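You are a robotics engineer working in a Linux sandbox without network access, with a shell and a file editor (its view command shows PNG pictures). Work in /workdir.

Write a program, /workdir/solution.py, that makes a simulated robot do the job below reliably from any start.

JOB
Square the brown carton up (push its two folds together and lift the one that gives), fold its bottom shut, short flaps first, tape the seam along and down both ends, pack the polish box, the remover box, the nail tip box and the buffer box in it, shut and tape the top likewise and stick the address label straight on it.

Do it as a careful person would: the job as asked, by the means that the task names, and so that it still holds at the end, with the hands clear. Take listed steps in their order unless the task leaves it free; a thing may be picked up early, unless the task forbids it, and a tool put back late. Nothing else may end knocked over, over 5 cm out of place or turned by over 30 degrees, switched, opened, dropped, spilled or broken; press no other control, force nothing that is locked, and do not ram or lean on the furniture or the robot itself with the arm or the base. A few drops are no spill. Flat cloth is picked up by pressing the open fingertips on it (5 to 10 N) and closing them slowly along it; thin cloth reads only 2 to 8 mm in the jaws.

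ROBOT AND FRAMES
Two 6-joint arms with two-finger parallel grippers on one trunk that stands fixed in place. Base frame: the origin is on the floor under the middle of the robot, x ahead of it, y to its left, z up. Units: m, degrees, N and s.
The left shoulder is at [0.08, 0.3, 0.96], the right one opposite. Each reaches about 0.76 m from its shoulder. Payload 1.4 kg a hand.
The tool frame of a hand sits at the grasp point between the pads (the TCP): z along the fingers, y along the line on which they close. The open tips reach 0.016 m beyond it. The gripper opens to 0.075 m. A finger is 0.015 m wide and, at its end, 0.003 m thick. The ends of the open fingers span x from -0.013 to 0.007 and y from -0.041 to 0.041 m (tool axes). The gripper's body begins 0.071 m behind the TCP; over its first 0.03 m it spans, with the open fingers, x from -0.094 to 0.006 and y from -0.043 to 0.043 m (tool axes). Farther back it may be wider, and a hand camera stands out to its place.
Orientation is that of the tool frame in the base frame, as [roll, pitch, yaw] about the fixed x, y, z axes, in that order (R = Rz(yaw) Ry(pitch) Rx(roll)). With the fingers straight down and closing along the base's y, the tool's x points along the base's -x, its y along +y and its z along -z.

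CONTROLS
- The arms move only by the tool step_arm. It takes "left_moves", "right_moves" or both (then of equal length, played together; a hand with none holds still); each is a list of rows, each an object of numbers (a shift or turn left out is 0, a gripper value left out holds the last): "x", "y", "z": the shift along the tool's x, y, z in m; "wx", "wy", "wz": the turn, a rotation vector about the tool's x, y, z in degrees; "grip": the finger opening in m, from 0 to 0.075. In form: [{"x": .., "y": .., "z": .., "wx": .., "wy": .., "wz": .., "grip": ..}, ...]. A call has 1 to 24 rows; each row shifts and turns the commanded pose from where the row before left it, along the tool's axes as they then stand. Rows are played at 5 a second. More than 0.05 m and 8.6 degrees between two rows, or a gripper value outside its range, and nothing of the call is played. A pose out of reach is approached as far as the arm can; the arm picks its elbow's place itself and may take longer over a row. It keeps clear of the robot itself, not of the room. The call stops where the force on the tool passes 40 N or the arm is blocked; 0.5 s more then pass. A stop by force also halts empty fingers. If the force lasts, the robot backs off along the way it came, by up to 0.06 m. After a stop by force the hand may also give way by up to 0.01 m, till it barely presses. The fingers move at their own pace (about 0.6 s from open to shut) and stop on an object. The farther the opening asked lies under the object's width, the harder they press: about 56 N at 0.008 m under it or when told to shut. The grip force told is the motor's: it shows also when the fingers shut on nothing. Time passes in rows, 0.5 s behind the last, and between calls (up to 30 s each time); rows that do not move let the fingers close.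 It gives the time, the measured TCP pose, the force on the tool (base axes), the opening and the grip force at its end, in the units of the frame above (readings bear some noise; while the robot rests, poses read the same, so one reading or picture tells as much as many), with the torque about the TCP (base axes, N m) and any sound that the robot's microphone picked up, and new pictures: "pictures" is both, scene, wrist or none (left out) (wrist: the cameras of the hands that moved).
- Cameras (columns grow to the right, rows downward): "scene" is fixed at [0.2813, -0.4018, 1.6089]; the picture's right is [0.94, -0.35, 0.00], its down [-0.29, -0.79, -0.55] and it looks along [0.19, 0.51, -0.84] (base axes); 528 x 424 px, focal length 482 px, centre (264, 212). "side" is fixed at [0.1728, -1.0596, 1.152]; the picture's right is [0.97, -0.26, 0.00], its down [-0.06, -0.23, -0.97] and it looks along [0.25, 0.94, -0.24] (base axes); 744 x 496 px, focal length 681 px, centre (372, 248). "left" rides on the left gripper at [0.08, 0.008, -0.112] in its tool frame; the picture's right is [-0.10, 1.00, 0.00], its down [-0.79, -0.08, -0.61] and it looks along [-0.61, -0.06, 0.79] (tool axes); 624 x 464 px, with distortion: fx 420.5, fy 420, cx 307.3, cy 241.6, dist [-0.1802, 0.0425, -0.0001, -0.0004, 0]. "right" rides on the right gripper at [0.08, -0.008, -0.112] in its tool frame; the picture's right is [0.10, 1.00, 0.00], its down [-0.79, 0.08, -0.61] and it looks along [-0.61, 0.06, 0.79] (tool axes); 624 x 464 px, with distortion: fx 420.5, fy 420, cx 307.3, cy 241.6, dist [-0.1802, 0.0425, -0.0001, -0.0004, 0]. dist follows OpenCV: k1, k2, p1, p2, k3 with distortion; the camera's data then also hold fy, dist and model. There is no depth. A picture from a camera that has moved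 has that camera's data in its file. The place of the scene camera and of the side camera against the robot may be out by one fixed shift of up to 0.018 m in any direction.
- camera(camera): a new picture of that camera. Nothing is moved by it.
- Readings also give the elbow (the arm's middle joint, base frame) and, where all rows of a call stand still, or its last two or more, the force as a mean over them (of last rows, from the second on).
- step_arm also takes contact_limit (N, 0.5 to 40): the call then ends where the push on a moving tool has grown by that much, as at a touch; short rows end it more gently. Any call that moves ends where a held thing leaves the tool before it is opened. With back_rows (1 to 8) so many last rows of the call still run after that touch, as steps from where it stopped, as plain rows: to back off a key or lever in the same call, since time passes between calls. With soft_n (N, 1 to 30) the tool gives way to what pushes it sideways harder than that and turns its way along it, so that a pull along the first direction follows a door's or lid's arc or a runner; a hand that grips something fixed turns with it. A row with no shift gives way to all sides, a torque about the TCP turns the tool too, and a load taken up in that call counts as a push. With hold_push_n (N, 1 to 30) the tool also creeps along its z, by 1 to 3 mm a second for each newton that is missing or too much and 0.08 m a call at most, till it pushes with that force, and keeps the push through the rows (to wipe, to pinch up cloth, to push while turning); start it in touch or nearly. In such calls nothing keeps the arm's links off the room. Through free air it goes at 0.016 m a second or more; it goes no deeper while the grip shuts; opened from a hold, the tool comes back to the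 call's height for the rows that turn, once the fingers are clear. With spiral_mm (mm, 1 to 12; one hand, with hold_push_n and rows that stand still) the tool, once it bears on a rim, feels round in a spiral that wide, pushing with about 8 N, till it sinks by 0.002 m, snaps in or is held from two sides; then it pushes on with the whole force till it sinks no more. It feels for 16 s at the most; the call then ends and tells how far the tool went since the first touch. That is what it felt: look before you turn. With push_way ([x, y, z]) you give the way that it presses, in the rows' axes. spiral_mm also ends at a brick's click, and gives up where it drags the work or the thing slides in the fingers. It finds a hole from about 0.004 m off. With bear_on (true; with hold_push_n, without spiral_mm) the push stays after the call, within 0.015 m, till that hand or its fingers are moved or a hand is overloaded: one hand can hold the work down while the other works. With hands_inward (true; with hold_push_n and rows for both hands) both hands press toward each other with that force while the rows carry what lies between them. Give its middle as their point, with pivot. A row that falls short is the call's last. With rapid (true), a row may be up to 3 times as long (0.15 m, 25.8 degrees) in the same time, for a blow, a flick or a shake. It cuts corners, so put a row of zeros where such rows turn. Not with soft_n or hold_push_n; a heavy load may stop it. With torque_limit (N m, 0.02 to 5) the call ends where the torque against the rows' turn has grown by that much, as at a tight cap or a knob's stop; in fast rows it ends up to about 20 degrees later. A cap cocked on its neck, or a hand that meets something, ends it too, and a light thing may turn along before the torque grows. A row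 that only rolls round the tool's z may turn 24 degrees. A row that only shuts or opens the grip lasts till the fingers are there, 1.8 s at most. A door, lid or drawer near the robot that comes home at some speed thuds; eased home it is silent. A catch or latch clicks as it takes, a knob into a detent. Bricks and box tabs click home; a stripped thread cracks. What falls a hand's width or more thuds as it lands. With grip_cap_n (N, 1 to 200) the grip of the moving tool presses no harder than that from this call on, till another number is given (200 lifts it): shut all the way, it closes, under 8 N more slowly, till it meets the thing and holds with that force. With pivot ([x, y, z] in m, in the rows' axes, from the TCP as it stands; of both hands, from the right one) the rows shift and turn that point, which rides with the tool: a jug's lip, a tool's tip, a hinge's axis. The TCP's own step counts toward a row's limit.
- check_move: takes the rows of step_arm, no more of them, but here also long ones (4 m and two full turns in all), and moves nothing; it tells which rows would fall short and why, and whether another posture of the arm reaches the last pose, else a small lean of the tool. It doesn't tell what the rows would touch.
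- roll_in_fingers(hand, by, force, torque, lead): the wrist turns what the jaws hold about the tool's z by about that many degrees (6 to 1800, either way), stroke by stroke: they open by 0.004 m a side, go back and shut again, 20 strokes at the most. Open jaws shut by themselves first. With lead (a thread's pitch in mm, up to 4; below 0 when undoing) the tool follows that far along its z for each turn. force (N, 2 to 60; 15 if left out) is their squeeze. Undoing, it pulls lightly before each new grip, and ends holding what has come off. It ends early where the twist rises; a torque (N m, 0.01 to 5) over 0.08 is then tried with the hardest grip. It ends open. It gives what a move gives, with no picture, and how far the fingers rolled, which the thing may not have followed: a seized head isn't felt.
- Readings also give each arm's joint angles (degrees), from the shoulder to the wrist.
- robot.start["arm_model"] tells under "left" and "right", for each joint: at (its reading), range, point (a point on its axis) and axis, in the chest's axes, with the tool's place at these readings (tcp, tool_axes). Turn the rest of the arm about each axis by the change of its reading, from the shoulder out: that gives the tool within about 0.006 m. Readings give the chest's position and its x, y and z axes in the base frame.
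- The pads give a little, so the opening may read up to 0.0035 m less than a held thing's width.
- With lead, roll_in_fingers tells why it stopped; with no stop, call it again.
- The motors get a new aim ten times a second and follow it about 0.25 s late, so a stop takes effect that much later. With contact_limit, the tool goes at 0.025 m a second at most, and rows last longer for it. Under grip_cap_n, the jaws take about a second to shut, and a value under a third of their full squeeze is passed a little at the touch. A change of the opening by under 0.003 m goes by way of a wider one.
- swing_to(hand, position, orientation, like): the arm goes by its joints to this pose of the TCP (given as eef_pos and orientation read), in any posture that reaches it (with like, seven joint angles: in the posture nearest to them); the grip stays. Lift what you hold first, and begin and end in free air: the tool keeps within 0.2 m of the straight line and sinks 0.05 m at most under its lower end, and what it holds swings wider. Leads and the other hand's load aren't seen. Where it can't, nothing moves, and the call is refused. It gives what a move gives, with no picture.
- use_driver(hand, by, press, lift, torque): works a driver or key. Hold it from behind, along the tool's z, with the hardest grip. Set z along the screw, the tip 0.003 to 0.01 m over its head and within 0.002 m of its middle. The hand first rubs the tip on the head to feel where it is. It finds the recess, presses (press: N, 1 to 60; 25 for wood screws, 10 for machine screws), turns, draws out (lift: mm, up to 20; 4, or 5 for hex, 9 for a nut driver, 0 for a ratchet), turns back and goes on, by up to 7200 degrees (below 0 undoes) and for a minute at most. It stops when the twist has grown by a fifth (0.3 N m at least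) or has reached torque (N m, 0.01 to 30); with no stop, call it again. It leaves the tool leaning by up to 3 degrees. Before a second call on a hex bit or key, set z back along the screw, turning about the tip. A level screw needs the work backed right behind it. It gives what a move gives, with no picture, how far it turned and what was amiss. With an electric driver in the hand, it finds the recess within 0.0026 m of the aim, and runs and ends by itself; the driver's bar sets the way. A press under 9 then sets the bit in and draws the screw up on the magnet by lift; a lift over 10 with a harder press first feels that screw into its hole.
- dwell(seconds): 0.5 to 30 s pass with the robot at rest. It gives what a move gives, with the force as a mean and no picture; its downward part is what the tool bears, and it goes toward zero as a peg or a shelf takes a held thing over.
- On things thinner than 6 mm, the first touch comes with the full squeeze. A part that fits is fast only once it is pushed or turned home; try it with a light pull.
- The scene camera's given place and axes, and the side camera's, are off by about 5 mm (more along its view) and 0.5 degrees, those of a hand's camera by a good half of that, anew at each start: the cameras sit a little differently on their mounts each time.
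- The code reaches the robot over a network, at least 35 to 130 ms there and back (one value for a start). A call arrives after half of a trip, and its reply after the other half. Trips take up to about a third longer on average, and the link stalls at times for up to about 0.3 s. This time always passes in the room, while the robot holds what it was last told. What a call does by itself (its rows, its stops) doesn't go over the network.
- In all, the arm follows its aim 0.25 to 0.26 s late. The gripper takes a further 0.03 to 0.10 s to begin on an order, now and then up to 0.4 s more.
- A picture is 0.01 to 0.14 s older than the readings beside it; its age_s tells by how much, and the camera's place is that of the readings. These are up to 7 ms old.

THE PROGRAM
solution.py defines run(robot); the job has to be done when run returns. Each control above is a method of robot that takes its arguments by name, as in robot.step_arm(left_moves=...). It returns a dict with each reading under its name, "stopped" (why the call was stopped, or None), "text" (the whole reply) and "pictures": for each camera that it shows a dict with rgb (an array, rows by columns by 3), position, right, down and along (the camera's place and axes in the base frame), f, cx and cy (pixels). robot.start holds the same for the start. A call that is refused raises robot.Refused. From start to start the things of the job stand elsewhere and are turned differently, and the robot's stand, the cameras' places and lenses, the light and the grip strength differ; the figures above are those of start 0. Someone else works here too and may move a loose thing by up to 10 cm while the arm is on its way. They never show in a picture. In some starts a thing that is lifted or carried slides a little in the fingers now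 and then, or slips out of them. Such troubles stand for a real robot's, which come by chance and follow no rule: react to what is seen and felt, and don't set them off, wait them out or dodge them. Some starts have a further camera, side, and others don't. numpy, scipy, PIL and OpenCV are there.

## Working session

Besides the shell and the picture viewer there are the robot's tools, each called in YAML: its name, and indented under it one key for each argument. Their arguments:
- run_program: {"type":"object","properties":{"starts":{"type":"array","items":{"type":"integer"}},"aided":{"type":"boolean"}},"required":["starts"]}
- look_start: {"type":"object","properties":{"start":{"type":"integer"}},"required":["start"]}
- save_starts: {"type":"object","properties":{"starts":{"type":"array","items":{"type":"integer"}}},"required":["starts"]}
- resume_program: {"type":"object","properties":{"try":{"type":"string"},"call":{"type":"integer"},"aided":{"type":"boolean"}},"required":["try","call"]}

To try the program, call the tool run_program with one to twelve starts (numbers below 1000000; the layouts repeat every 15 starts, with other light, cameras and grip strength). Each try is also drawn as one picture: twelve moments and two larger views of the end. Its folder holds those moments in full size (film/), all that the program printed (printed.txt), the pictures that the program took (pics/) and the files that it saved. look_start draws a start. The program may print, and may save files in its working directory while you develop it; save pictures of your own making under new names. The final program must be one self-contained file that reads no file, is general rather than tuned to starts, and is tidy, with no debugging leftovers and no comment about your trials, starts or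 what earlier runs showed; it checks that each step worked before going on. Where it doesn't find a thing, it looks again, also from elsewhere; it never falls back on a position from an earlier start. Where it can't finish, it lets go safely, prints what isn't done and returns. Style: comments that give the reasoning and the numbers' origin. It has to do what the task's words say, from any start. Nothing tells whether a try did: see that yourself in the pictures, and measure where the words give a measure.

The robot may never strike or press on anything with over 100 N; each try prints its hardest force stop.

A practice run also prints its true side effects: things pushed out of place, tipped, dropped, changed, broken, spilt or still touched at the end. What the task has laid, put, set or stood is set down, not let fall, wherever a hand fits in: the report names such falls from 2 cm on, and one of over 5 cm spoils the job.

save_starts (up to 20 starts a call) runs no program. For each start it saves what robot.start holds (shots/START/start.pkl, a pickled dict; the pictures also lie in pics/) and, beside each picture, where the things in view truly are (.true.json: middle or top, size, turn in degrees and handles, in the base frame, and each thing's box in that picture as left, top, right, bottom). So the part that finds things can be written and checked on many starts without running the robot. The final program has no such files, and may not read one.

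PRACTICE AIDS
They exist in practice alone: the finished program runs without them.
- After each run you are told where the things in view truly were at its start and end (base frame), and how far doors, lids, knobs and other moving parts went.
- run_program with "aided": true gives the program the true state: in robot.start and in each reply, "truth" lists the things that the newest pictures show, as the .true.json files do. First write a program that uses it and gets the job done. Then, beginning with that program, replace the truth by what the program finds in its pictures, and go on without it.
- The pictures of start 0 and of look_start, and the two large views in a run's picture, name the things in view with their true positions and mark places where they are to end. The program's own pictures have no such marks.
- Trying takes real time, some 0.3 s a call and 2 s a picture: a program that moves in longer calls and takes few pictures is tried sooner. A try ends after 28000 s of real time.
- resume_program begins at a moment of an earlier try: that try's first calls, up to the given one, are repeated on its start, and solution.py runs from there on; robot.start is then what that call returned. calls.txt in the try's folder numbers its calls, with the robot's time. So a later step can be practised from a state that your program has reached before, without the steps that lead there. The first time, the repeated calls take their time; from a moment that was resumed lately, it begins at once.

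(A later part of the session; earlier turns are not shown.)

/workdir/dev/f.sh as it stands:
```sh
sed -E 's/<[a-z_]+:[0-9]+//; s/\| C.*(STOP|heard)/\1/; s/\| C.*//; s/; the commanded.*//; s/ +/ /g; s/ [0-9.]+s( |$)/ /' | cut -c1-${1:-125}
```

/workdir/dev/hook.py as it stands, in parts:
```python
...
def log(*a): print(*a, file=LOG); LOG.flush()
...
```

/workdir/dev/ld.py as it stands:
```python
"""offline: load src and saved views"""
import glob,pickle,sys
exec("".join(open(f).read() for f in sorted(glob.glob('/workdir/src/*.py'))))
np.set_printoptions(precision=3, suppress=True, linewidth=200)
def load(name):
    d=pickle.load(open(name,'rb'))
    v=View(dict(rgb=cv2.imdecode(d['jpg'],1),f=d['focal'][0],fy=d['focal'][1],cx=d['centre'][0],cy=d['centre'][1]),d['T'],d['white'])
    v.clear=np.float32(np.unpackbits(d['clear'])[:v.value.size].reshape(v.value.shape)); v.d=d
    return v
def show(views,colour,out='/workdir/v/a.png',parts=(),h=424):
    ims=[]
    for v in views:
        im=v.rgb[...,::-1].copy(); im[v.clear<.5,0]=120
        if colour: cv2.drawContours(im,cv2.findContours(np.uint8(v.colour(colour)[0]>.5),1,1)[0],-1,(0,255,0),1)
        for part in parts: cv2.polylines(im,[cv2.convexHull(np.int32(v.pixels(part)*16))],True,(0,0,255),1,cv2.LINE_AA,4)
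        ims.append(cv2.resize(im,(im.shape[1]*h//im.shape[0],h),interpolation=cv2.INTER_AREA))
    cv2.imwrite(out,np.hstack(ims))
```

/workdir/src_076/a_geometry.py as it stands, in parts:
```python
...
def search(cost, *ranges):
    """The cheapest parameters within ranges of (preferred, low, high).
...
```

```bash
cd /workdir && sed -n '612,655p' runs/076_start17/log.txt | dev/f.sh 150; echo ....; sed -n '806,826p;883,902p' runs/076_start17/log.txt | dev/f.sh 150; python3 dev/x14.py 076_start17; cat dev/x14.py
```

```text
#521 t1140 roll:1827 R[.421 -.337 1.01 ] e[-2 -1 -9] F[-1 0 -4] w22 
#522 t1143 lay_tape:1881 R[.431 -.274 1.087] e[-3 0 -16] F[-1 0 -6] w22 
 search choose:813 0.0367 -1.96 14.8 cost 0.01 
#523 t1145 lay_tape:1885 L[.441 .033 .869] e[-2 3 -2] F[-2 1 -1] w52 
#524 t1148 follow:840 L[.445 .011 .889] e[1 2 -2] F[2 0 0] w52 
#525 t1152 follow:841 L[.391 .024 .874] e[1 5 -1] F[0 0 0] w0 
 fit96 fit_carton:938 card m0.91 0.448 -0.029 -11.4 true C[ 0.442 -0.027 0.79 ] y-7 p-90 r0 w89 bB90 bT90 fT90 lT90 rT90
#528 t1155 steady:1860 L[.395 .024 .84 ] e[23 -20 42] F[-1 0 16] w0 
#529 t1157 lay_tape:1889 R[.453 -.13 1.108] e[-5 -4 -23] F[-1 -1 -5] w22 heard: snap
#530 t1158 roll:1820 R[.452 -.129 1.098] e[-5 -4 -23] F[0 0 -2] w22 
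 roller off [1 0 0] true [9 3 1] 
#531 t1160 roll:1820 R[.449 -.131 1.082] e[1 2 -3] F[1 0 2] w22 heard: rip
 roller off [-1 -4 -5] true [ 7 1 -1] 
#532 t1162 roll:1820 R[.449 -.13 1.08 ] e[8 9 18] F[0 -2 5] w22 
 roller off [-3 -7 -8] true [ 7 0 -1] 
#533 t1163 roll:1820 R[.455 -.108 1.081] e[9 8 18] F[-1 -1 4] w22 heard: rip
 roller off [ 0 -4 -8] true [12 4 -1] 
#534 t1165 roll:1820 R[.459 -.087 1.08 ] e[8 9 18] F[-1 -2 3] w22 heard: rip
 roller off [ 0 0 -8] true [9 8 0] 
#535 t1166 roll:1820 R[.464 -.069 1.081] e[9 10 19] F[-1 -2 3] w22 
 roller off [ 0 0 -7] true [12 5 -1] 
#536 t1167 roll:1820 R[.468 -.049 1.081] e[9 11 18] F[0 -2 4] w22 
 roller off [ 1 1 -8] true [13 8 -1] 
#537 t1169 roll:1820 R[.472 -.033 1.081] e[10 10 19] F[-1 -1 3] w22 
 roller off [ 1 0 -7] true [14 7 -1] 
#538 t1170 roll:1820 R[.468 -.008 1.07 ] e[4 16 9] F[-1 3 -2] w22 heard: snap, rip
 roller off [-17 3 -17] true [-10 14 -12] 
#539 t1172 roll:1827 R[.476 -.019 1.101] e[-3 -3 -22] F[0 0 -4] w22 
#540 t1177 lay_tape:1893 L[.399 .021 .861] e[1 3 0] F[0 -1 0] w0 R[.494 .084 1.088] e[-4 -1 -14] F[0 1 -3] w22 
#541 t1180 steady:1860 L[.434 .016 .839] e[25 -20 46] F[-1 0 15] w0 
#542 t1182 roll:1820 R[.509 .102 1.079] e[7 5 21] F[-2 -2 10] w22 heard: snap
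 roller off [35 39 37] true [19 48 40] 
#543 t1183 roll:1827 R[.512 .106 1.078] e[10 6 21] F[-1 -3 6] w22 
#544 t1185 roll:1820 R[.519 .104 1.078] e[10 9 20] F[0 1 8] w22 
 roller off [38 53 38] true [20 63 41] 
#545 t1186 roll:1827 R[.514 .106 1.077] e[12 6 20] F[0 -3 4] w22 
#546 t1187 roll:1820 R[.506 .107 1.078] e[12 9 20] F[0 -2 4] w22 
 roller off [41 55 38] true [29 64 41] 
#547 t1189 roll:1827 R[.51 .107 1.078] e[8 8 20] F[-2 -2 6] w22 
#548 t1190 roll:1820 R[.527 .105 1.083] e[8 12 20] F[-3 -2 4] w22 
 roller off [34 60 44] true [12 68 41] 
#549 t1192 roll:1827 R[.514 .108 1.078] e[11 9 20] F[-1 -3 4] w22 
#550 t1193 roll:1820 R[.496 .109 1.078] e[12 9 20] F[2 1 6] w22 
 roller off [41 56 38] true [28 66 41] 
....
#661 t1410 steady:1860 L[.394 .023 .841] e[23 -19 41] F[-1 0 13] w0 
#662 t1412 lay_tape:1889 R[.451 -.129 1.108] e[-7 -3 -22] F[0 0 -5] w22 
#663 t1413 roll:1820 R[.452 -.117 1.099] e[-8 -3 -21] F[0 -1 -3] w22 
 roller off [0 0 0] true [7 7 0] 
#664 t1415 roll:1820 R[.453 -.117 1.083] e[2 3 -1] F[0 0 0] w22 heard: rip
 roller off [ 0 0 -2] true [6 8 0] 
#665 t1417 roll:1820 R[.451 -.117 1.081] e[15 16 30] F[0 -1 8] w22 
 roller off [-2 -3 -6] true [ 5 7 -1] 
#666 t1418 roll:1820 R[.458 -.098 1.081] e[17 16 30] F[0 -1 6] w22 heard: rip
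 roller off [ 2 -2 -6] true [14 7 -1] 
#667 t1420 roll:1820 R[.46 -.08 1.081] e[15 14 30] F[0 -3 6] w22 
 roller off [ 1 -2 -6] true [12 8 -1] 
#668 t1421 roll:1820 R[.463 -.06 1.081] e[15 15 30] F[1 -3 5] w22 
 roller off [ 0 -1 -6] true [11 10 -1] 
#669 t1422 roll:1820 R[.467 -.041 1.081] e[16 15 30] F[-1 -2 6] w22 
 roller off [ 0 -1 -6] true [12 8 -1] 
#670 t1424 roll:1820 R[.457 -.01 1.062] e[3 26 12] F[0 5 -4] w22 heard: snap, rip
 roller off [-36 4 -23] true [-31 18 -21] 
#671 t1426 roll:1827 R[.47 -.036 1.099] e[-4 -2 -24] F[1 0 -3] w22 
#672 t1430 lay_tape:1897 R[.426 -.278 1.094] e[-1 0 -19] F[2 0 -2] w22 heard: snap
#673 t1432 tape_seam:1907 L[.395 .025 .868] e[1 2 -3] F[0 0 -1] w0 
#720 t1518 roll:1820 R[.451 -.12 1.101] e[-9 -7 -20] F[-2 -1 -4] w22 
 roller off [ 1 -2 3] true [5 4 6] 
#721 t1520 roll:1820 R[.449 -.12 1.082] e[-2 -2 -3] F[-1 0 1] w22 heard: rip
 roller off [ -4 -10 -6] true [ 1 -2 0] 
#722 t1522 roll:1820 R[.452 -.118 1.079] e[12 8 28] F[0 0 6] w22 
 roller off [-3 -9 -9] true [ 3 1 -1] 
#723 t1523 roll:1820 R[.459 -.098 1.079] e[13 7 28] F[0 -2 5] w22 heard: rip
 roller off [ 2 -6 -9] true [9 3 0] 
#724 t1525 roll:1820 R[.462 -.079 1.08 ] e[14 8 29] F[-1 -2 6] w22 heard: rip
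 roller off [ 3 -7 -9] true [12 1 -1] 
#725 t1526 roll:1820 R[.464 -.06 1.08 ] e[14 10 29] F[0 -1 5] w22 
 roller off [ 1 -6 -9] true [ 9 1 -1] 
#726 t1528 roll:1820 R[.467 -.041 1.081] e[14 10 29] F[-1 -2 6] w22 
 roller off [ 0 -6 -8] true [ 9 0 -2] 
#727 t1529 roll:1820 R[.471 -.022 1.081] e[15 11 29] F[0 -2 7] w22 
 roller off [ 1 -6 -9] true [ 9 2 -1] 
#728 t1530 roll:1820 R[.461 .002 1.058] e[2 17 8] F[0 4 -4] w22 heard: snap, rip
 roller off [-35 -10 -30] true [-32 2 -26] 
#729 t1533 roll:1827 R[.472 -.022 1.104] e[-6 -7 -20] F[1 0 -4] w22 
#730 t1537 lay_tape:1897 R[.424 -.284 1.097] e[-2 -6 -16] F[2 1 -2] w22 heard: snap
exec(open('/workdir/dev/ld.py').read())
import sys
ims=[]
for d in sys.argv[1:]:
    d='/workdir/runs/'+d; L=[l for l in open(d+'/log.txt') if re.search(r'fit_carton:\d+<bare_str',l)]
    for l in L[:4]:
        f=pickle.load(open(d+'/fit%03d.pkl'%int(re.search(r'fit(\d+)',l).group(1)),'rb')); v=load(d+'/'+f['views'][0]); v=v[0] if isinstance(v,tuple) else v
        c=Carton(*f['values']); s=1 if 'left' in f['views'][0] else -1
        g=apply(c.rim,[[(x,s*min(a,END),CARD-max(0,a-END)) for x in np.linspace(-.07,.07,56)] for a in np.linspace(0,END+.07,72)])
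        ims.append(cv2.copyMakeBorder(np.uint8(np.clip(v.sample(v.rgb,g)[...,::-1]*1.5,0,255)),1,1,1,1,0))
while len(ims)%12: ims.append(0*ims[0])
cv2.imwrite('/workdir/v/a.png',cv2.resize(np.vstack([np.hstack(ims[i:i+12]) for i in range(0,len(ims),12)]),None,fx=1.5,fy=1.5))
```

View /workdir/v/a.png

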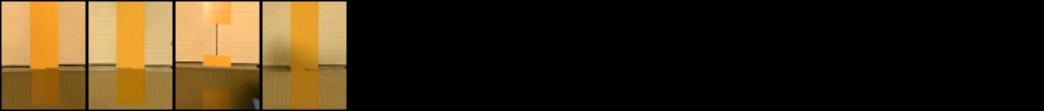

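```bash
cd /workdir && ls runs/076_start17 | grep -v -e '^fit' -e '^view'; ls runs/076_start17/film; grep -n "white\|feeder" runs/076_start17/log.txt | cut -c1-200; sed -n '563,585p;738,752p' runs/076_start17/log.txt | dev/f.sh 170
```

```text
calls.txt
film
film.png
log.txt
pics
printed.txt
solution.py
state_jobshut_flaps.txt
state_pack.txt
state_shut_flaps.txt
state_square_up.txt
state_stand_bottom_up.txt
state_stand_upright.txt
state_survey.txt
state_tape_seam.txt
00_0s.png
01_92s.png
02_226s.png
03_478s.png
04_636s.png
05_809s.png
06_966s.png
07_1111s.png
08_1269s.png
09_1394s.png
10_1512s.png
11_1672s.png
57:   fit36 find_label:1116<find_board:1102 white m0.93 0.556 0.196 -87.2 0.1s true ([0.56, 0.193, 0.821], -178.0)
== job.tape_seam( ) (call 485)
#486 t1081 follow:840 R[.404 -.105 .924] e[-1 2 0] F[-3 -2 -1] w0 
#487 t1083 follow:841 R[.384 -.149 .974] e[-3 3 -1] F[0 0 -1] w75 
 fit90 fit_carton:938 card m0.98 0.443 -0.025 -7.9 true C[ 0.443 -0.029 0.79 ] y-8 p-90 r0 w89 bT90 fT90 lT90 rT90
 search plan_swing:1669 65 cost 0.00 
#490 t1085 follow:840 R[.437 -.303 .914] e[1 4 1] F[0 1 0] w75 
#491 t1087 follow:841 R[.392 -.467 .861] e[-2 3 0] F[0 0 -1] w70 
 fit91 seek:1071 red m0.97 0.418 -0.467 -0.5 true ([0.428, -0.466, 0.775], -1.0)
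 fit92 seek:1071 red m1.00 0.434 -0.467 179.6 true ([0.428, -0.466, 0.775], -1.0)
 search plan_swing:1669 65 cost 0.00 
#493 t1090 take_gun:1690 R[.423 -.465 .771] e[0 4 2] F[0 0 1] w70 
#494 t1096 take_gun:1691 R[.423 -.465 .77 ] e[0 3 2] F[-1 -1 0] w22 G(-4 -0 -5 a64) 
#495 t1101 take_gun:1694 R[.537 -.466 .957] e[-7 4 -8] F[-1 0 -3] w22 G(-4 1 17 a-33) 
#496 t1104 take_gun:1694 R[.599 -.466 .99 ] e[-2 3 -8] F[-2 0 -2] w22 G(-11 2 21 a-62) 
#497 t1105 take_gun:1695 R[.599 -.466 .99 ] e[-2 3 -8] F[0 1 -3] w22 G(-11 0 20 a-62) 
 fit93 take_gun:1697 red m0.90 -49.6 -0.000 -0.004 true ([0.586, -0.467, 0.971], -2.0)
#499 t1107 take_gun:1700 R[.598 -.464 1.033] e[-3 4 -24] F[2 -2 -5] w22 G(-13 1 22 a-63) 
#500 t1110 follow:841 R[.44 -.232 1.087] e[-1 2 -19] F[1 0 -5] w22 
 fit94 measure_hold:1799 tape m0.56 -0.016 0.5 true (None, None)
#504 t1113 follow:841 R[.438 -.233 1.082] e[-3 1 -19] F[0 0 -4] w22 
 fit95 measure_hold:1799 tape m0.93 -0.001 0.2 true (None, None)
#506 t1116 roll:1820 R[.443 -.173 1.07 ] e[-7 -1 -24] F[-1 -1 -4] w22 
 roller off [-1 1 0] true [ 0 11 6] 
#608 t1303 roll:1827 R[.475 -.019 1.101] e[-4 -4 -22] F[0 1 -4] w22 
#609 t1307 lay_tape:1893 L[.398 .021 .86 ] e[1 2 -2] F[1 0 -2] w0 R[.492 .084 1.087] e[-6 -1 -14] F[-1 -2 -5] w22 
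#610 t1310 steady:1860 L[.433 .017 .84 ] e[24 -20 47] F[-1 1 15] w0 
#611 t1312 roll:1820 R[.495 .096 1.057] e[-4 -1 -6] F[-3 -2 1] w22 heard: snap
 roller off [5 3 8] true [ 7 11 8] 
#612 t1314 roll:1820 R[.494 .086 1.055] e[4 22 8] F[-1 3 4] w22 
 roller off [10 10 6] true [ 6 22 6] 
#613 t1316 roll:1820 R[.489 .081 1.052] e[15 46 20] F[-1 3 4] w22 
 roller off [10 -4 4] true [ 7 18 7] 
#614 t1318 roll:1820 R[.477 .069 1.051] e[7 43 1] F[1 6 -4] w22 heard: rip
 roller off [-13 -20 -18] true [-17 1 -17] 
#615 t1320 roll:1827 R[.494 .088 1.067] e[-4 -1 -12] F[-1 -2 -4] w22 
#616 t1323 lay_tape:1896 L[.397 .021 .86 ] e[0 3 -2] F[1 0 -1] w0 
#617 t1328 lay_tape:1897 R[.426 -.276 1.095] e[1 1 -18] F[1 0 -2] w22 heard: snap
#618 t1330 tape_seam:1907 L[.398 .025 .889] e[1 4 -1] F[1 0 -2] w0 
```

View /workdir/runs/076_start17/fit096.jpg

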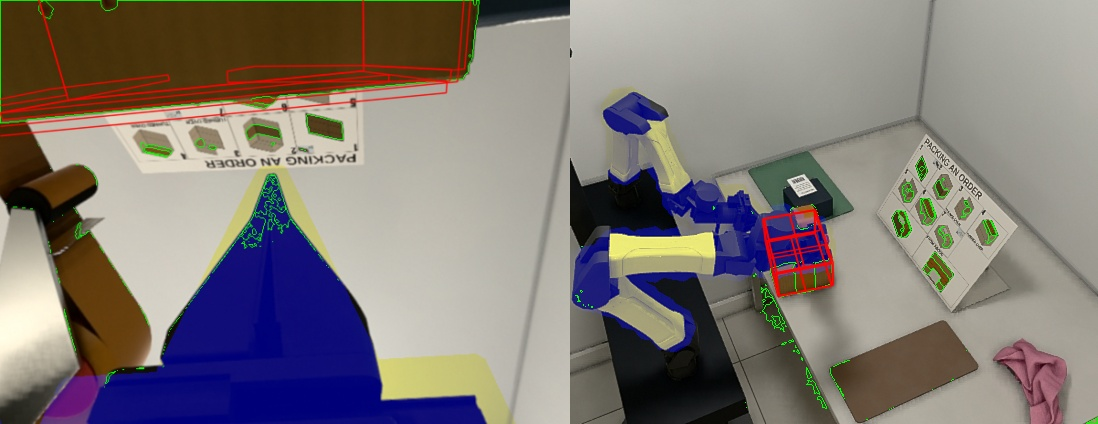

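```bash
cd /workdir && cat > dev/x15.py <<'E'
import re,glob,sys,numpy as np
for d in sorted(glob.glob('/workdir/runs/%s_start*'%sys.argv[1])):
    out=[];prev=None
    for l in open(d+'/log.txt'):
        m=re.search(r'fit_carton:\d+<lay_tape:(\d+) card m([\d.]+) (\S+) (\S+) (\S+) .*true C\[ *(\S+) +(\S+) +\S+ *\] y(\S+)',l)
        if m:
            ln,ma,x,y,w,tx,ty,tw=map(float,m.groups())
            e=lambda v:"(%3.0f %3.0f %4.1f)"%(1000*(v[0]-tx),1000*(v[1]-ty),v[2]-tw)
            if prev and ln>prev[0]: out.append("old%s new%s m%.2f"%(e(prev[1]),e((x,y,w)),ma))
            prev=(ln,(x,y,w))
    print(d[-2:],' | '.join(out[:3]))
E
python3 dev/x15.py 076; python3 dev/x15.py 075
```

```text
15 old(  2  -1 -0.6) new( -1   1 -1.0) m1.00 | old(  0   1  0.0) new(  2   1 -0.8) m0.96
16 old( -1  -4 -0.5) new( -3   1 -1.3) m1.00 | old( -2  -3 -0.6) new( -3  -2 -0.1) m0.94 | old( -1  -2 -0.1) new( -2  -2  0.1) m0.93
17 old(  2   2 -0.3) new(  3   4 -2.0) m0.98 | old(  1   2 -0.9) new(  6  -2 -4.4) m0.91 | old(  1   2 -0.6) new(  5  -2 -4.0) m0.93
18 old(  3  -5 -0.7) new( -2   0 -1.8) m0.97 | old(  1  -3 -0.6) new( -2  -3 -1.1) m0.94
19 old(  4  -4 -1.0) new(  0   1 -1.3) m0.98 | old(  2   0 -0.2) new(  4  -1 -4.0) m0.94
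20 old(  7  -6 -2.1) new(  5  -2 -4.7) m1.00 | old( -1  -3 -0.2) new( -2  -3 -0.4) m0.95
21 old(  6  -4 -2.3) new(  1   1 -1.0) m0.98 | old(  1  -4 -0.9) new(  0  -3  0.0) m0.95
22 
23 old(  4  -3 -0.5) new(  2   1 -1.3) m0.94 | old(  1  -1 -0.5) new(  3  -5 -2.7) m0.86
25 old(  4  -2 -0.2) new(  1   1 -0.3) m0.97 | old(  2   2  0.6) new(  3  -1 -0.2) m0.95
27 
29 old(  4  -3 -0.6) new(  7   3  3.6) m0.91 | old(  1   0 -0.4) new(  5   1  1.9) m0.79
15 
16 
18 
20 
21 
22 
23 
25 
26 
27 
29 
```

```bash
cd /workdir && cat > dev/x16.py <<'E'
import re,glob,sys,numpy as np
for d in sorted(glob.glob('/workdir/runs/%s_start*'%sys.argv[1])):
    out=[];cur=[]
    for l in open(d+'/log.txt'):
        m=re.search(r'roller off \[(.*?)\] true \[(.*?)\] *$',l)
        if m: cur.append([np.array(g.split(),float) for g in m.groups()])
        elif re.search(r'^#\d+ t\d+ (lay_tape|steady)',l) and cur:
            a=np.array(cur); a=a[np.abs(a[:,0]).max(1)<20]
            if len(a): out.append("%3.0f/%3.0f"%(np.median(a[:,1,0]),np.median(a[:,1,1]-a[:,0,1])))
            cur=[]
        elif l.startswith('=='): out.append('|') if out and out[-1]!='|' else None
    print(d[-2:],' '.join(out[:22]))
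E
python3 dev/x16.py 076
```

```text
15  -2/ 14   5/  4   2/ 11  -4/ 18 |  -4/ 10   4/  3   3/ 12   0/ 18 |
16   1/  8   6/ -0   4/  8  -1/ 17 |  -2/ 10   5/  1   1/  5 -46/ 18   4/  4   5/ 10   2/  6 |
17   0/ 12   4/  2   6/ 10  -1/ 19 |  -2/ 14   6/  4   9/  7   8/  8   7/ 12  11/  9   9/  8   8/  8
18  -1/  6   6/ -1   0/  4  -5/ 11 |  -2/ 11   3/  8   2/  8  -4/ 15 |
19   0/ 11   6/  3   1/  9  -6/ 16 |  -2/ 10   5/  7   4/  7   1/ 14 |
20   2/ 10  10/  1   9/  8   5/ 15 |  -0/  7   3/ -0   3/  4   0/ 14 |
21   0/ 11  10/  2   2/  8  -2/ 16 |  -2/  6   6/  0   2/  2  -1/ 13 |
22 
23  -0/  9   4/  2   4/  6  -1/ 14 |  -4/ 14   4/  6   4/  6   0/ 13 |
25  -4/ 16   3/  5   0/ 13  -6/ 19 |  -2/ 12   3/  5   8/ 10   2/ 16 |
27 
29   0/ 14   4/  5   8/ 13   5/ 20 |  -2/ 10   3/  2   6/  8   2/ 15 |
```

```bash
cd /workdir && cat src/a_geometry.py | sed -n '95,280p'; cat dev/st.py
```

```text
    """The eight corners of a block; corners 4, 2 and 1 lie along its edges from corner 0."""
    return np.array([(x, y, z) for x in (x0, x1) for y in (y0, y1) for z in (z0, z1)], float)


def drum(x, y, radius, z0, z1):
    """Points round both rims of an upright cylinder."""
    return np.array([(x + radius * cos(a), y + radius * sin(a), z)
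                     for a in range(0, 360, 20) for z in (z0, z1)])


def balls_of(points, radius=0.0):
    return np.column_stack([points, np.full(len(points), radius)])


class Blocks:
    """A set of cuboids that balls (x, y, z, radius) can be measured against all at once."""

    def __init__(self, cuboids):
        corners = np.array(cuboids)
        edges = corners[:, (4, 2, 1)] - corners[:, :1]
        self.middle = corners.mean(axis=1, keepdims=True)
        self.half = np.linalg.norm(edges, axis=2)[:, None] / 2
        self.axes = edges.transpose(0, 2, 1) / (2 * self.half)

    def gap(self, balls):
        out = np.abs((balls[:, :3] - self.middle) @ self.axes) - self.half
        return float((np.linalg.norm(np.maximum(out, 0), axis=2)
                      + np.minimum(out.max(axis=2), 0) - balls[:, 3]).min())


def apart(A, B):
    """Least gap between two sets of balls."""
    a, b = A[:, :3], B[:, :3]
    squared = (a * a).sum(axis=1)[:, None] + (b * b).sum(axis=1) - 2 * a @ b.T
    return float((np.sqrt(np.abs(squared)) - A[:, 3:] - B[:, 3]).min())


def search(cost, *ranges):
    """The cheapest parameters within ranges of (preferred, low, high).

    Straying from the preferred values costs a little. It goes downhill from them, and where that
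    ends dear, from the best of some random points and once more from the best end.
    """
    wish, low, high = np.array(ranges, float).T
    span = np.maximum(high - low, 1e-9)
    if cost(*wish) < 0.01:
        return wish

    def price(x):
        return cost(*np.clip(wish + x * span, low, high)) + 0.5 * x @ x

    samples = (np.random.default_rng(0).uniform(low, high, (25 * len(wish), len(wish))) - wish) / span
    simplex = 0.2 * np.eye(len(wish) + 1, len(wish), -1)
    best = None
    for x in (0 * wish, *sorted(samples, key=price)[:3], None):
        x = best.x if x is None else x
        found = minimize(price, x, method="Nelder-Mead", options={
            "initial_simplex": x - np.copysign(simplex, x), "maxfev": 45 * len(wish), "xatol": 0.02, "fatol": 0.01})
        best = found if best is None or found.fun < best.fun else best
        if best.fun < 0.6:
            break
    return np.clip(wish + best.x * span, low, high)


# ---------------------------------------------------------------------------------------------
# The arms. Link lengths and joint ranges are those of robot.start["arm_model"].
# ---------------------------------------------------------------------------------------------

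SIDE = {"left": 1.0, "right": -1.0}
OTHER = {"left": "right", "right": "left"}
NOMINAL_SHOULDER = {hand: vec(0.06, 0.3 * s, 0.96) for hand, s in SIDE.items()}  # on the first joint's axis
SHOULDER = dict(NOMINAL_SHOULDER)  # as calibrated
UPPER_ARM, FOREARM, WRIST_LINK, FOREARM_KINK = 0.264, 0.2523, 0.074, 13.75
LEAST_STRETCH, FULL_STRETCH = 0.1025, 0.4996  # shoulder to wrist with the elbow at 171 and at 43 degrees
WRIST = vec(-0.044, 0.0, -0.1662)  # where the last two axes meet, in the tool frame
TIP = vec(0.0, 0.0, 0.016)  # the middle of the fingers' ends
APEX = vec(0.007, 0.0, 0.016)  # their corner on the camera's side
HEEL = vec(-0.008, 0.0, 0.016)  # their other corner
# The joints are kept just short of their stops, and the elbow 0.017 short of straight:
# any nearer, its friction reads as a large force, and it may snap over.
LOWEST, HIGHEST = vec(-146, -86, 43, -86.5, 3.5, -116), vec(171, 116, 171, 86.5, 176.5, 116)
STIFFNESS = vec(330, 330, 330, 14.3, 14.3, 11.5)  # N m per radian that a joint lags its aim
PARKED = vec(-10, -10, 85, 70, 90, 0)  # joints that put the hand high up beside the work

# Cross-sections of a finger from tip to carriage: tool z, tool x of its sloping edge, thickness.
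# Its other edge is straight, at tool x = 0.007.
FINGER = ((0.016, -0.008, 0.003), (-0.018, -0.036, 0.007), (-0.04, -0.057, 0.015),
          (-0.065, -0.094, 0.021), (-0.082, -0.094, 0.021))
FINGER_POINTS = np.array([(x, y, z) for z, edge, thick in FINGER
                          for x in (0.007, edge / 2, edge) for y in (0, thick)])
GRIPPER_BODY = cuboid(-0.094, 0.006, -0.043, 0.043, -0.101, -0.068)
# Balls round the gripper's motor, the camera's stalk and the camera.
HAND_BALLS = np.array([(-0.044, 0, -0.115, 0.034), (-0.044, 0, -0.14, 0.033), (-0.044, 0, -0.166, 0.035),
                       (0.01, 0, -0.13, 0.007), (0.035, 0, -0.129, 0.007), (0.06, 0, -0.127, 0.007),
                       (0.093, 0, -0.125, 0.018)])
# The robot's own platform and the pole behind it.
STAND = [cuboid(-0.2, 0.167, -0.48, 0.48, 0.81, 0.872), cuboid(-0.1, 0.0, -0.05, 0.05, 0.8, 2.0)]


def hand_axes(heading, dip, roll=0.0):
    """Tool axes with the fingers along a heading, dip below level; unrolled, the camera is below."""
    return turn(UP, heading) @ turn(Y, 90 + dip) @ turn(UP, roll)


def tip_pose(place, axes, point=TIP):
    """Tool pose that puts a point of the tool, by default the fingertips, at a place."""
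    return pose(np.asarray(place, float) - axes @ point, axes)


def bearing(hand, point):
    """The heading from a hand's shoulder to a point."""
    return atan(*(point - SHOULDER[hand])[1::-1])


def joints_for(hand, T):
    """Joint angles for a tool pose. Out of reach, the elbow angle runs on by 1 degree a mm."""
    s = SIDE[hand]
    wrist = apply(T, WRIST) - SHOULDER[hand]
    azimuth = atan(wrist[1], wrist[0])
    x, _, z = T[:3, :3].T @ turn(UP, azimuth)  # the tool's axes in the arm's upright plane
    dip, side = atan(-z[2], z[0]), atan(z[1], math.hypot(z[0], z[2]))
    out = math.hypot(wrist[0], wrist[1]) - 0.02 - WRIST_LINK * cos(dip)
    up = wrist[2] + WRIST_LINK * sin(dip)
    stretch = math.hypot(out, up)
    reached = min(max(stretch, LEAST_STRETCH), FULL_STRETCH)
    bend = math.degrees(math.acos((reached ** 2 - UPPER_ARM ** 2 - FOREARM ** 2) / (2 * UPPER_ARM * FOREARM)))
    shoulder = atan(out, up) - atan(FOREARM * sin(bend), UPPER_ARM + FOREARM * cos(bend))
    elbow = bend + FOREARM_KINK
    roll = atan(x[1] / max(cos(side), 1e-6), -sin(dip) * x[0] - cos(dip) * x[2])
    return vec(-s * azimuth, shoulder, elbow - 1000 * (stretch - reached),
               wrap(dip + 90 - shoulder - elbow), 90 + s * side, -s * roll)


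def chain(hand, q):
    """The tool pose for joint angles, with a point on each joint's axis and its direction."""
    s = SIDE[hand]
    T, points, axes = pose(SHOULDER[hand]), [], []
    for shift, axis, angle in (((0, 0, 0), -s * UP, q[0]), ((0.02, 0, 0), Y, q[1]),
                               ((0, 0, UPPER_ARM), Y, q[2] - FOREARM_KINK),
                               ((0, 0, FOREARM), Y, q[3] + FOREARM_KINK),
                               ((0, 0, WRIST_LINK), -s * X, q[4] - 90), ((0, 0, 0), -s * UP, q[5])):
        T = T @ pose(shift, turn(axis, angle))
        points.append(T[:3, 3])
        axes.append(T[:3, :3] @ axis)
    return T @ pose(-WRIST), np.array(points), np.array(axes)


def misplacement(hand, offset):
    """Readings with these joint offsets are still right about the tool's place in the usual posture.

    So the whole arm stands this far from where they have it.
    """
    usual = vec(0, 25, 80, 75, 90, 0)
    return (chain(hand, usual)[0] - chain(hand, usual + offset)[0])[:3, 3]


def posture(hand, T):
    """The joint angles within range that come nearest to a pose: to its place first, then to its axes."""
    for _ in range(4):
        q = np.clip(joints_for(hand, T), LOWEST, HIGHEST)
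        if np.all((LOWEST < q) & (q < HIGHEST)):
            break
        T = pose(T[:3, 3], chain(hand, q)[0][:3, :3])
    return q


def give(hand, q, force, point, torque=0.0):
    """Degrees by which each soft joint lags its aim while a point of the tool exerts a force."""
    T, points, axes = chain(hand, q)
    return np.degrees((axes * (np.cross(apply(T, point) - points, force) + torque)).sum(axis=1) / STIFFNESS)


def hand_parts(T, opening):
    """The two fingers and the gripper's body, each as points whose hull it is."""
    fingers = [(FINGER_POINTS + Y * opening / 2) * (1, s, 1) for s in (1, -1)]
    return [apply(T, part) for part in fingers + [GRIPPER_BODY]]


def arm_balls(hand, q):
    """Balls round all that lies behind the gripper's body, up to the shoulder."""
    T, p, axes = chain(hand, q)
    wrist_motor = p[4] - 0.06 * np.cross(axes[3], (p[4] - p[3]) / WRIST_LINK)
    kink = p[3] + turn(axes[2], FOREARM_KINK) @ (p[2] - p[3])
    links = [a + share * (b - a) for a, b in ((p[1], p[2]), (kink, p[3])) for share in (0.2, 0.4, 0.6, 0.8)]
    return np.vstack([np.column_stack([apply(T, HAND_BALLS[:, :3]), HAND_BALLS[:, 3]]),
                      balls_of([wrist_motor, p[3]], 0.041), balls_of(links, 0.036), balls_of([p[2]], 0.05)])
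"""offline: job from a saved state, with an ideal robot"""
exec(open('/workdir/dev/ld.py').read())
import zlib,base64,time
class Fake:
    def __init__(s,job): s.job=job; s.rows=0
    def step_arm(s,**k):
        a=s.job.arms; r=dict(a.reply,stopped=None,text="")
        for h in SIDE:
            if h+'_moves' in k:
                T=a.aim[h]; r[h+'_eef_pos']=T[:3,3]-SHOULDER[h]+NOMINAL_SHOULDER[h]; r[h+'_orientation']=Rotation.from_matrix(T[:3,:3]).as_euler('xyz',degrees=True)
                for row in k[h+'_moves']:
                    if 'grip' in row: r[h+'_gripper_width']=max(row['grip'],.0027)
        return r
def state(f):
    d,n,truth,w=pickle.loads(zlib.decompress(base64.b64decode(open(f).read().split('\n')[1])))
    job=Job.__new__(Job); job.__dict__.update(d); fake=Fake(job)
    for k,cls in (("arms",Arms),("eyes",Eyes)): o=cls.__new__(cls); o.__dict__.update(d[k]); o.robot=fake; setattr(job,k,o)
    job.eyes.arms=job.arms; job.carton=Carton(*d["carton"][0],lying=d["carton"][1]); job.truth=truth; SHOULDER.update(d.get('shoulder',NOMINAL_SHOULDER))
    return job
def explain(job,stance,opening=0.0,carton=None):
    out=[];shapes=[]
    for hand,T in stance.items():
        q=joints_for(hand,T); fingers,arm=job.shape(hand,np.clip(q,LOWEST,HIGHEST),opening); shapes.append(np.vstack([fingers,arm]))
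        room=np.minimum(q-LOWEST,HIGHEST-q); t=['%s q%d=%.0f'%(hand[0],i,q[i]) for i in range(6) if room[i]<10]
        for name,parts in list(job.things.items())+[('table',[cuboid(0,2,-2,2,0,TABLE)])]+([('carton',carton.parts())] if carton else []):
            B=Blocks(parts); f,a=B.gap(fingers),B.gap(arm)
            if f<.007 and name not in('table','carton'): t.append('%s fing-%s %.0f'%(hand[0],name,f*1000))
            if a<.014: t.append('%s arm%d-%s %.0f'%(hand[0],np.argmin([B.gap(b[None]) for b in arm]),name,a*1000))
        out+=t
    if len(shapes)==2 and apart(*shapes)<.03: out.append('apart %.0f'%(1000*apart(*shapes)))
    return '; '.join(out)
import json
def layout(n):
    """ideal job after the survey, from the true places"""
    job=state('/workdir/runs/065_start4/state_survey.txt'); T={}
    for f in glob.glob('/workdir/shots/%d/pics/*.true.json'%n)+glob.glob('/workdir/shots/%d/pics/*.true.json'%(n+15)):
        d=json.load(open(f)); T.update({t['name']:t for t in (d if isinstance(d,list) else d['things'])})
    T.update({'red tape gun':dict(centre=g[:2]+[0],yaw=g[2]) for k,g in json.load(open('/workdir/dev/guns.json')).items() if int(k)==n})
    for h in SIDE: job.arms.offset[h]*=0
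    c=T['brown carton']; job.carton=lying(level(*c['centre'][:2],c['yaw']+90),2); job.things={'stand':STAND}; job.places={}
    b=T['green work board']; board=level(*b['centre'][:2],b['yaw']+90); job.things['green board']=[apply(board,GREEN_BOARD)]
    for name,(x,y) in zip(BOXES,((-.125,.055),(-.042,.055),(-.125,-.068),(-.042,-.068))):
        job.places[name]=board@level(x,y,90,.006+BOXES[name][1][2]/2); job.things[name]=[apply(job.places[name],box_shape(name))]
    job.places['label']=board@pose(LABEL_ON_BOARD); job.things['feeder']=[apply(job.places['label'],FEEDER)]
    g=T['red tape gun']; gun=level(*g['centre'][:2],g['yaw'],BOARD+GUN_HALF)@pose((-.094,-.017,0))
    job.seek=lambda *a:gun; job.find_gun(gun[:3,3],0); del job.seek
    job.edge=job.things["gun board"][0][:,0].mean()-.2
    job.things["leaflet"]=[apply(pose((job.edge+.385,job.carton.spot[1,3],TABLE),turn(Y,15)),cuboid(0,.1,-.28,.22,-.05,.28))]
    return job
import os
def surveyed(n):
    job=state(max(glob.glob('/workdir/runs/*_start%d/state_survey.txt'%n),key=os.path.getmtime)); SHOULDER.update(NOMINAL_SHOULDER)
    for h in SIDE: job.arms.offset[h]*=0
    job.taken_from={}; job.arms.rips=0; job.things['wall']=[cuboid(-1,2,[.535,.443,.453,.448,.497,.455,.445,.453,.497,.445,.55,.438,.443,.441,.548][n%15],2,0,2)]
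    job.things["leaflet"]=[apply(pose((job.edge+.385,job.carton.spot[1,3],TABLE),turn(Y,15)),cuboid(0,.1,-.28,.22,-.05,.28))]
    return job
```

```bash
cd /workdir && for d in runs/076_start*; do echo "${d##*start} $(grep -h 'search choose:[0-9]*<take_hold\|search shutting_spot' $d/log.txt | sed -E 's/ +search //; s/choose:[0-9]+<take_hold:[0-9]+/dip/; s/shutting_spot[^ ]*/SPOT/; s/ [0-9.]+s$//; s/cost /c/' | head -7 | tr '\n' ';' | cut -c1-260)"; done; cat dev/dry.sh dev/d2.py dev/d1.py
```

```text
15 SPOT 0.415 -0.0297 -7.97 14.9 13.2 c0.57;dip 10 c0.00;dip 2.39 c0.24;SPOT 0.408 0.00385 -10.8 19.9 9.24 c0.01;dip 17.4 c0.00;dip 9.47 c0.02;
16 SPOT 0.486 -0.105 -12 -0.514 1.4 c2.21 !!;dip 1.29 c0.81;dip 1.6 c1.21;SPOT 0.42 -0.116 -14.7 25.7 4.54 c8.69 !!;dip 30 c5.50 !!;dip 6.85 c1.98 !!;
17 SPOT 0.464 -0.0398 -4.37 11.5 1.83 c1.15;dip 10 c0.00;dip 1.82 c1.04;dip 10 c0.00;dip 4.53 c44.29 !!;dip 10 c0.00;dip 4.01 c34.39 !!;
18 SPOT 0.4 -0.0173 -7.33 15.2 3.47 c0.25;dip 10 c0.01;dip 3.44 c0.14;SPOT 0.391 -0.0245 -12.1 10.7 25 c0.03;dip 11.1 c0.01;dip 10.5 c0.31;
19 SPOT 0.431 -0.0456 -9.75 12.6 1.91 c0.27;dip 10 c0.03;dip 1.86 c0.25;SPOT 0.419 -0.0162 -11.1 14.8 23.3 c0.08;dip 11.6 c0.00;dip 7.64 c0.08;
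20 SPOT 0.42 -0.0676 -12.9 10 2.77 c0.35;dip 8.95 c0.19;dip 2.65 c0.33;SPOT 0.386 -0.0863 -17.6 28.9 20.5 c0.03;dip 27.3 c0.13;dip 20.5 c0.02;
21 SPOT 0.416 -0.0709 -11.8 10.9 8.68 c0.97;dip 10 c0.00;dip 2.26 c0.79;SPOT 0.381 -0.0702 -14.7 16.9 18.9 c0.04;dip 10 c0.00;dip 18.9 c0.04;
22 SPOT 0.46 -0.0805 -9.39 7.17 4.1 c1.45;dip 6.85 c0.15;dip 4.53 c1.21;
23 SPOT 0.395 -0.0221 -7.17 17.3 3.17 c0.18;dip 10 c0.00;dip 3.17 c0.15;SPOT 0.389 0.0159 -9.07 17.1 10.3 c0.05;dip 17.4 c0.00;dip 10.5 c0.00;
25 SPOT 0.414 -0.0415 -10.1 18.1 2.76 c0.18;dip 11.1 c0.19;dip 2.65 c0.18;SPOT 0.413 -0.00596 -11.9 22.1 9.03 c0.01;dip 16.3 c0.01;dip 8.95 c0.01;
27 SPOT 0.412 -0.0583 -10.8 15.4 2.28 c0.51;dip 9.47 c0.04;dip 2.12 c0.52;dip 10 c0.00;dip 5.23 c38.44 !!;dip 26.8 c0.03;dip 9.43 c74.86 !!;
29 SPOT 0.425 -0.0378 -7.84 10.5 1.72 c0.25;dip 9.47 c0.10;dip 1.6 c0.29;SPOT 0.426 0.00717 -8.33 19.9 6.85 c0.02;dip 14.2 c0.00;dip 6.85 c0.02;
#!/bin/bash
cd /workdir; c="$1"; shift; a=(); b=(); i=0; for n in ${@:-$(seq 0 14)}; do if ((i++%2)); then b+=($n); else a+=($n); fi; done
python3 dev/dry.py "$c" ${a[@]} > /tmp/a0 & python3 dev/dry.py "$c" ${b[@]} > /tmp/a1; wait; cat /tmp/a0 /tmp/a1
job.make_room(); wall,later,how,_=job.plan_opening(0.);  job.carton=lying(later,80); OUT.append(('',0,'  at %s'%np.round(job.carton.values[:3],2))); job.tip_over(9)
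job.arms.at0=job.arms.at
def tape(job):
    job.bear_gun(gun_hold(-60)); del job.things['gun']; self=job; tilts=job.plan_tilts(); blocks,carton=job.blocks(),Blocks(job.carton.parts())
    for s in range(4):
        for e in range(2):
            st=[job.rolling(STRETCHES[s][e],tilts[s,e],off=o) for o in (0,.02)]; c=job.strain(st,blocks,carton)
            if c>LIM: OUT.append(('',c,'  roll %d%d %.1f %s'%(s,e,c,explain(job,st[1],0,job.carton))))
    R=lambda *a:[self.rolling(STRETCHES[s][e], tilts[s, e]) for s,e in a]; job.plan_steadying(R((1,0),(1,1)),R((0,0),(0,1))); del job.arms.load['right']; job.things['gun']=G; job.park(*SIDE)
G=job.things['gun']
job.shut_flaps(); tape(job); OUT.append(("",0,"B")); job.tip_over(9); OUT.append(("",0,"C")); job.tip_over(9); OUT.append(('',0,'  -- top')); job.pack()

job.shut_flaps(); tape(job)
```

```bash
cd /workdir && grep -h "out of reach" runs/076_start*/log.txt | sed -E 's/^#[0-9]+ t[0-9]+ ([a-z_]+:[0-9]+<?[a-z_]*:?[0-9]*).*((left|right) hand out of reach.*)/\1 \2/' | cut -c1-190 | sort | head -50
```

```text
lay_flat:1608<fold_long_flaps:1626 right hand out of reach, approached as far as the arm can: row 2 (row 2: joint 5 at its end (1 is at the shoulder); short by .004
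lay_flat:1608<fold_long_flaps:1626 right hand out of reach, approached as far as the arm can: row 2 (row 2: joint 5 at its end (1 is at the shoulder); short by .005
lay_flat:1608<fold_long_flaps:1626 right hand out of reach, approached as far as the arm can: row 2 (row 2: joint 5 at its end (1 is at the shoulder); short by .005
steady:1860<lay_tape:1888 left hand out of reach, approached as far as the arm can: row 6 (row 6: the arm would meet the robot's body; short by .005 m and 
steady:1860<lay_tape:1888 left hand out of reach, approached as far as the arm can: row 8 (row 8: the arm would meet the robot's body; short by .005 m and 
take_hold:1600<fold_long_flaps:1622 right hand out of reach, approached as far as the arm can: row 1 (row 1: joint 5 at its end (1 is at the shoulder); short by .007
take_hold:1600<fold_long_flaps:1622 right hand out of reach, approached as far as the arm can: row 3 (row 3: joint 5 at its end (1 is at the shoulder); short by .005
tape_seam:1907 left hand out of reach, approached as far as the arm can: row 4 (row 4: the arm would meet the robot's body; short by .01 m and 0
```

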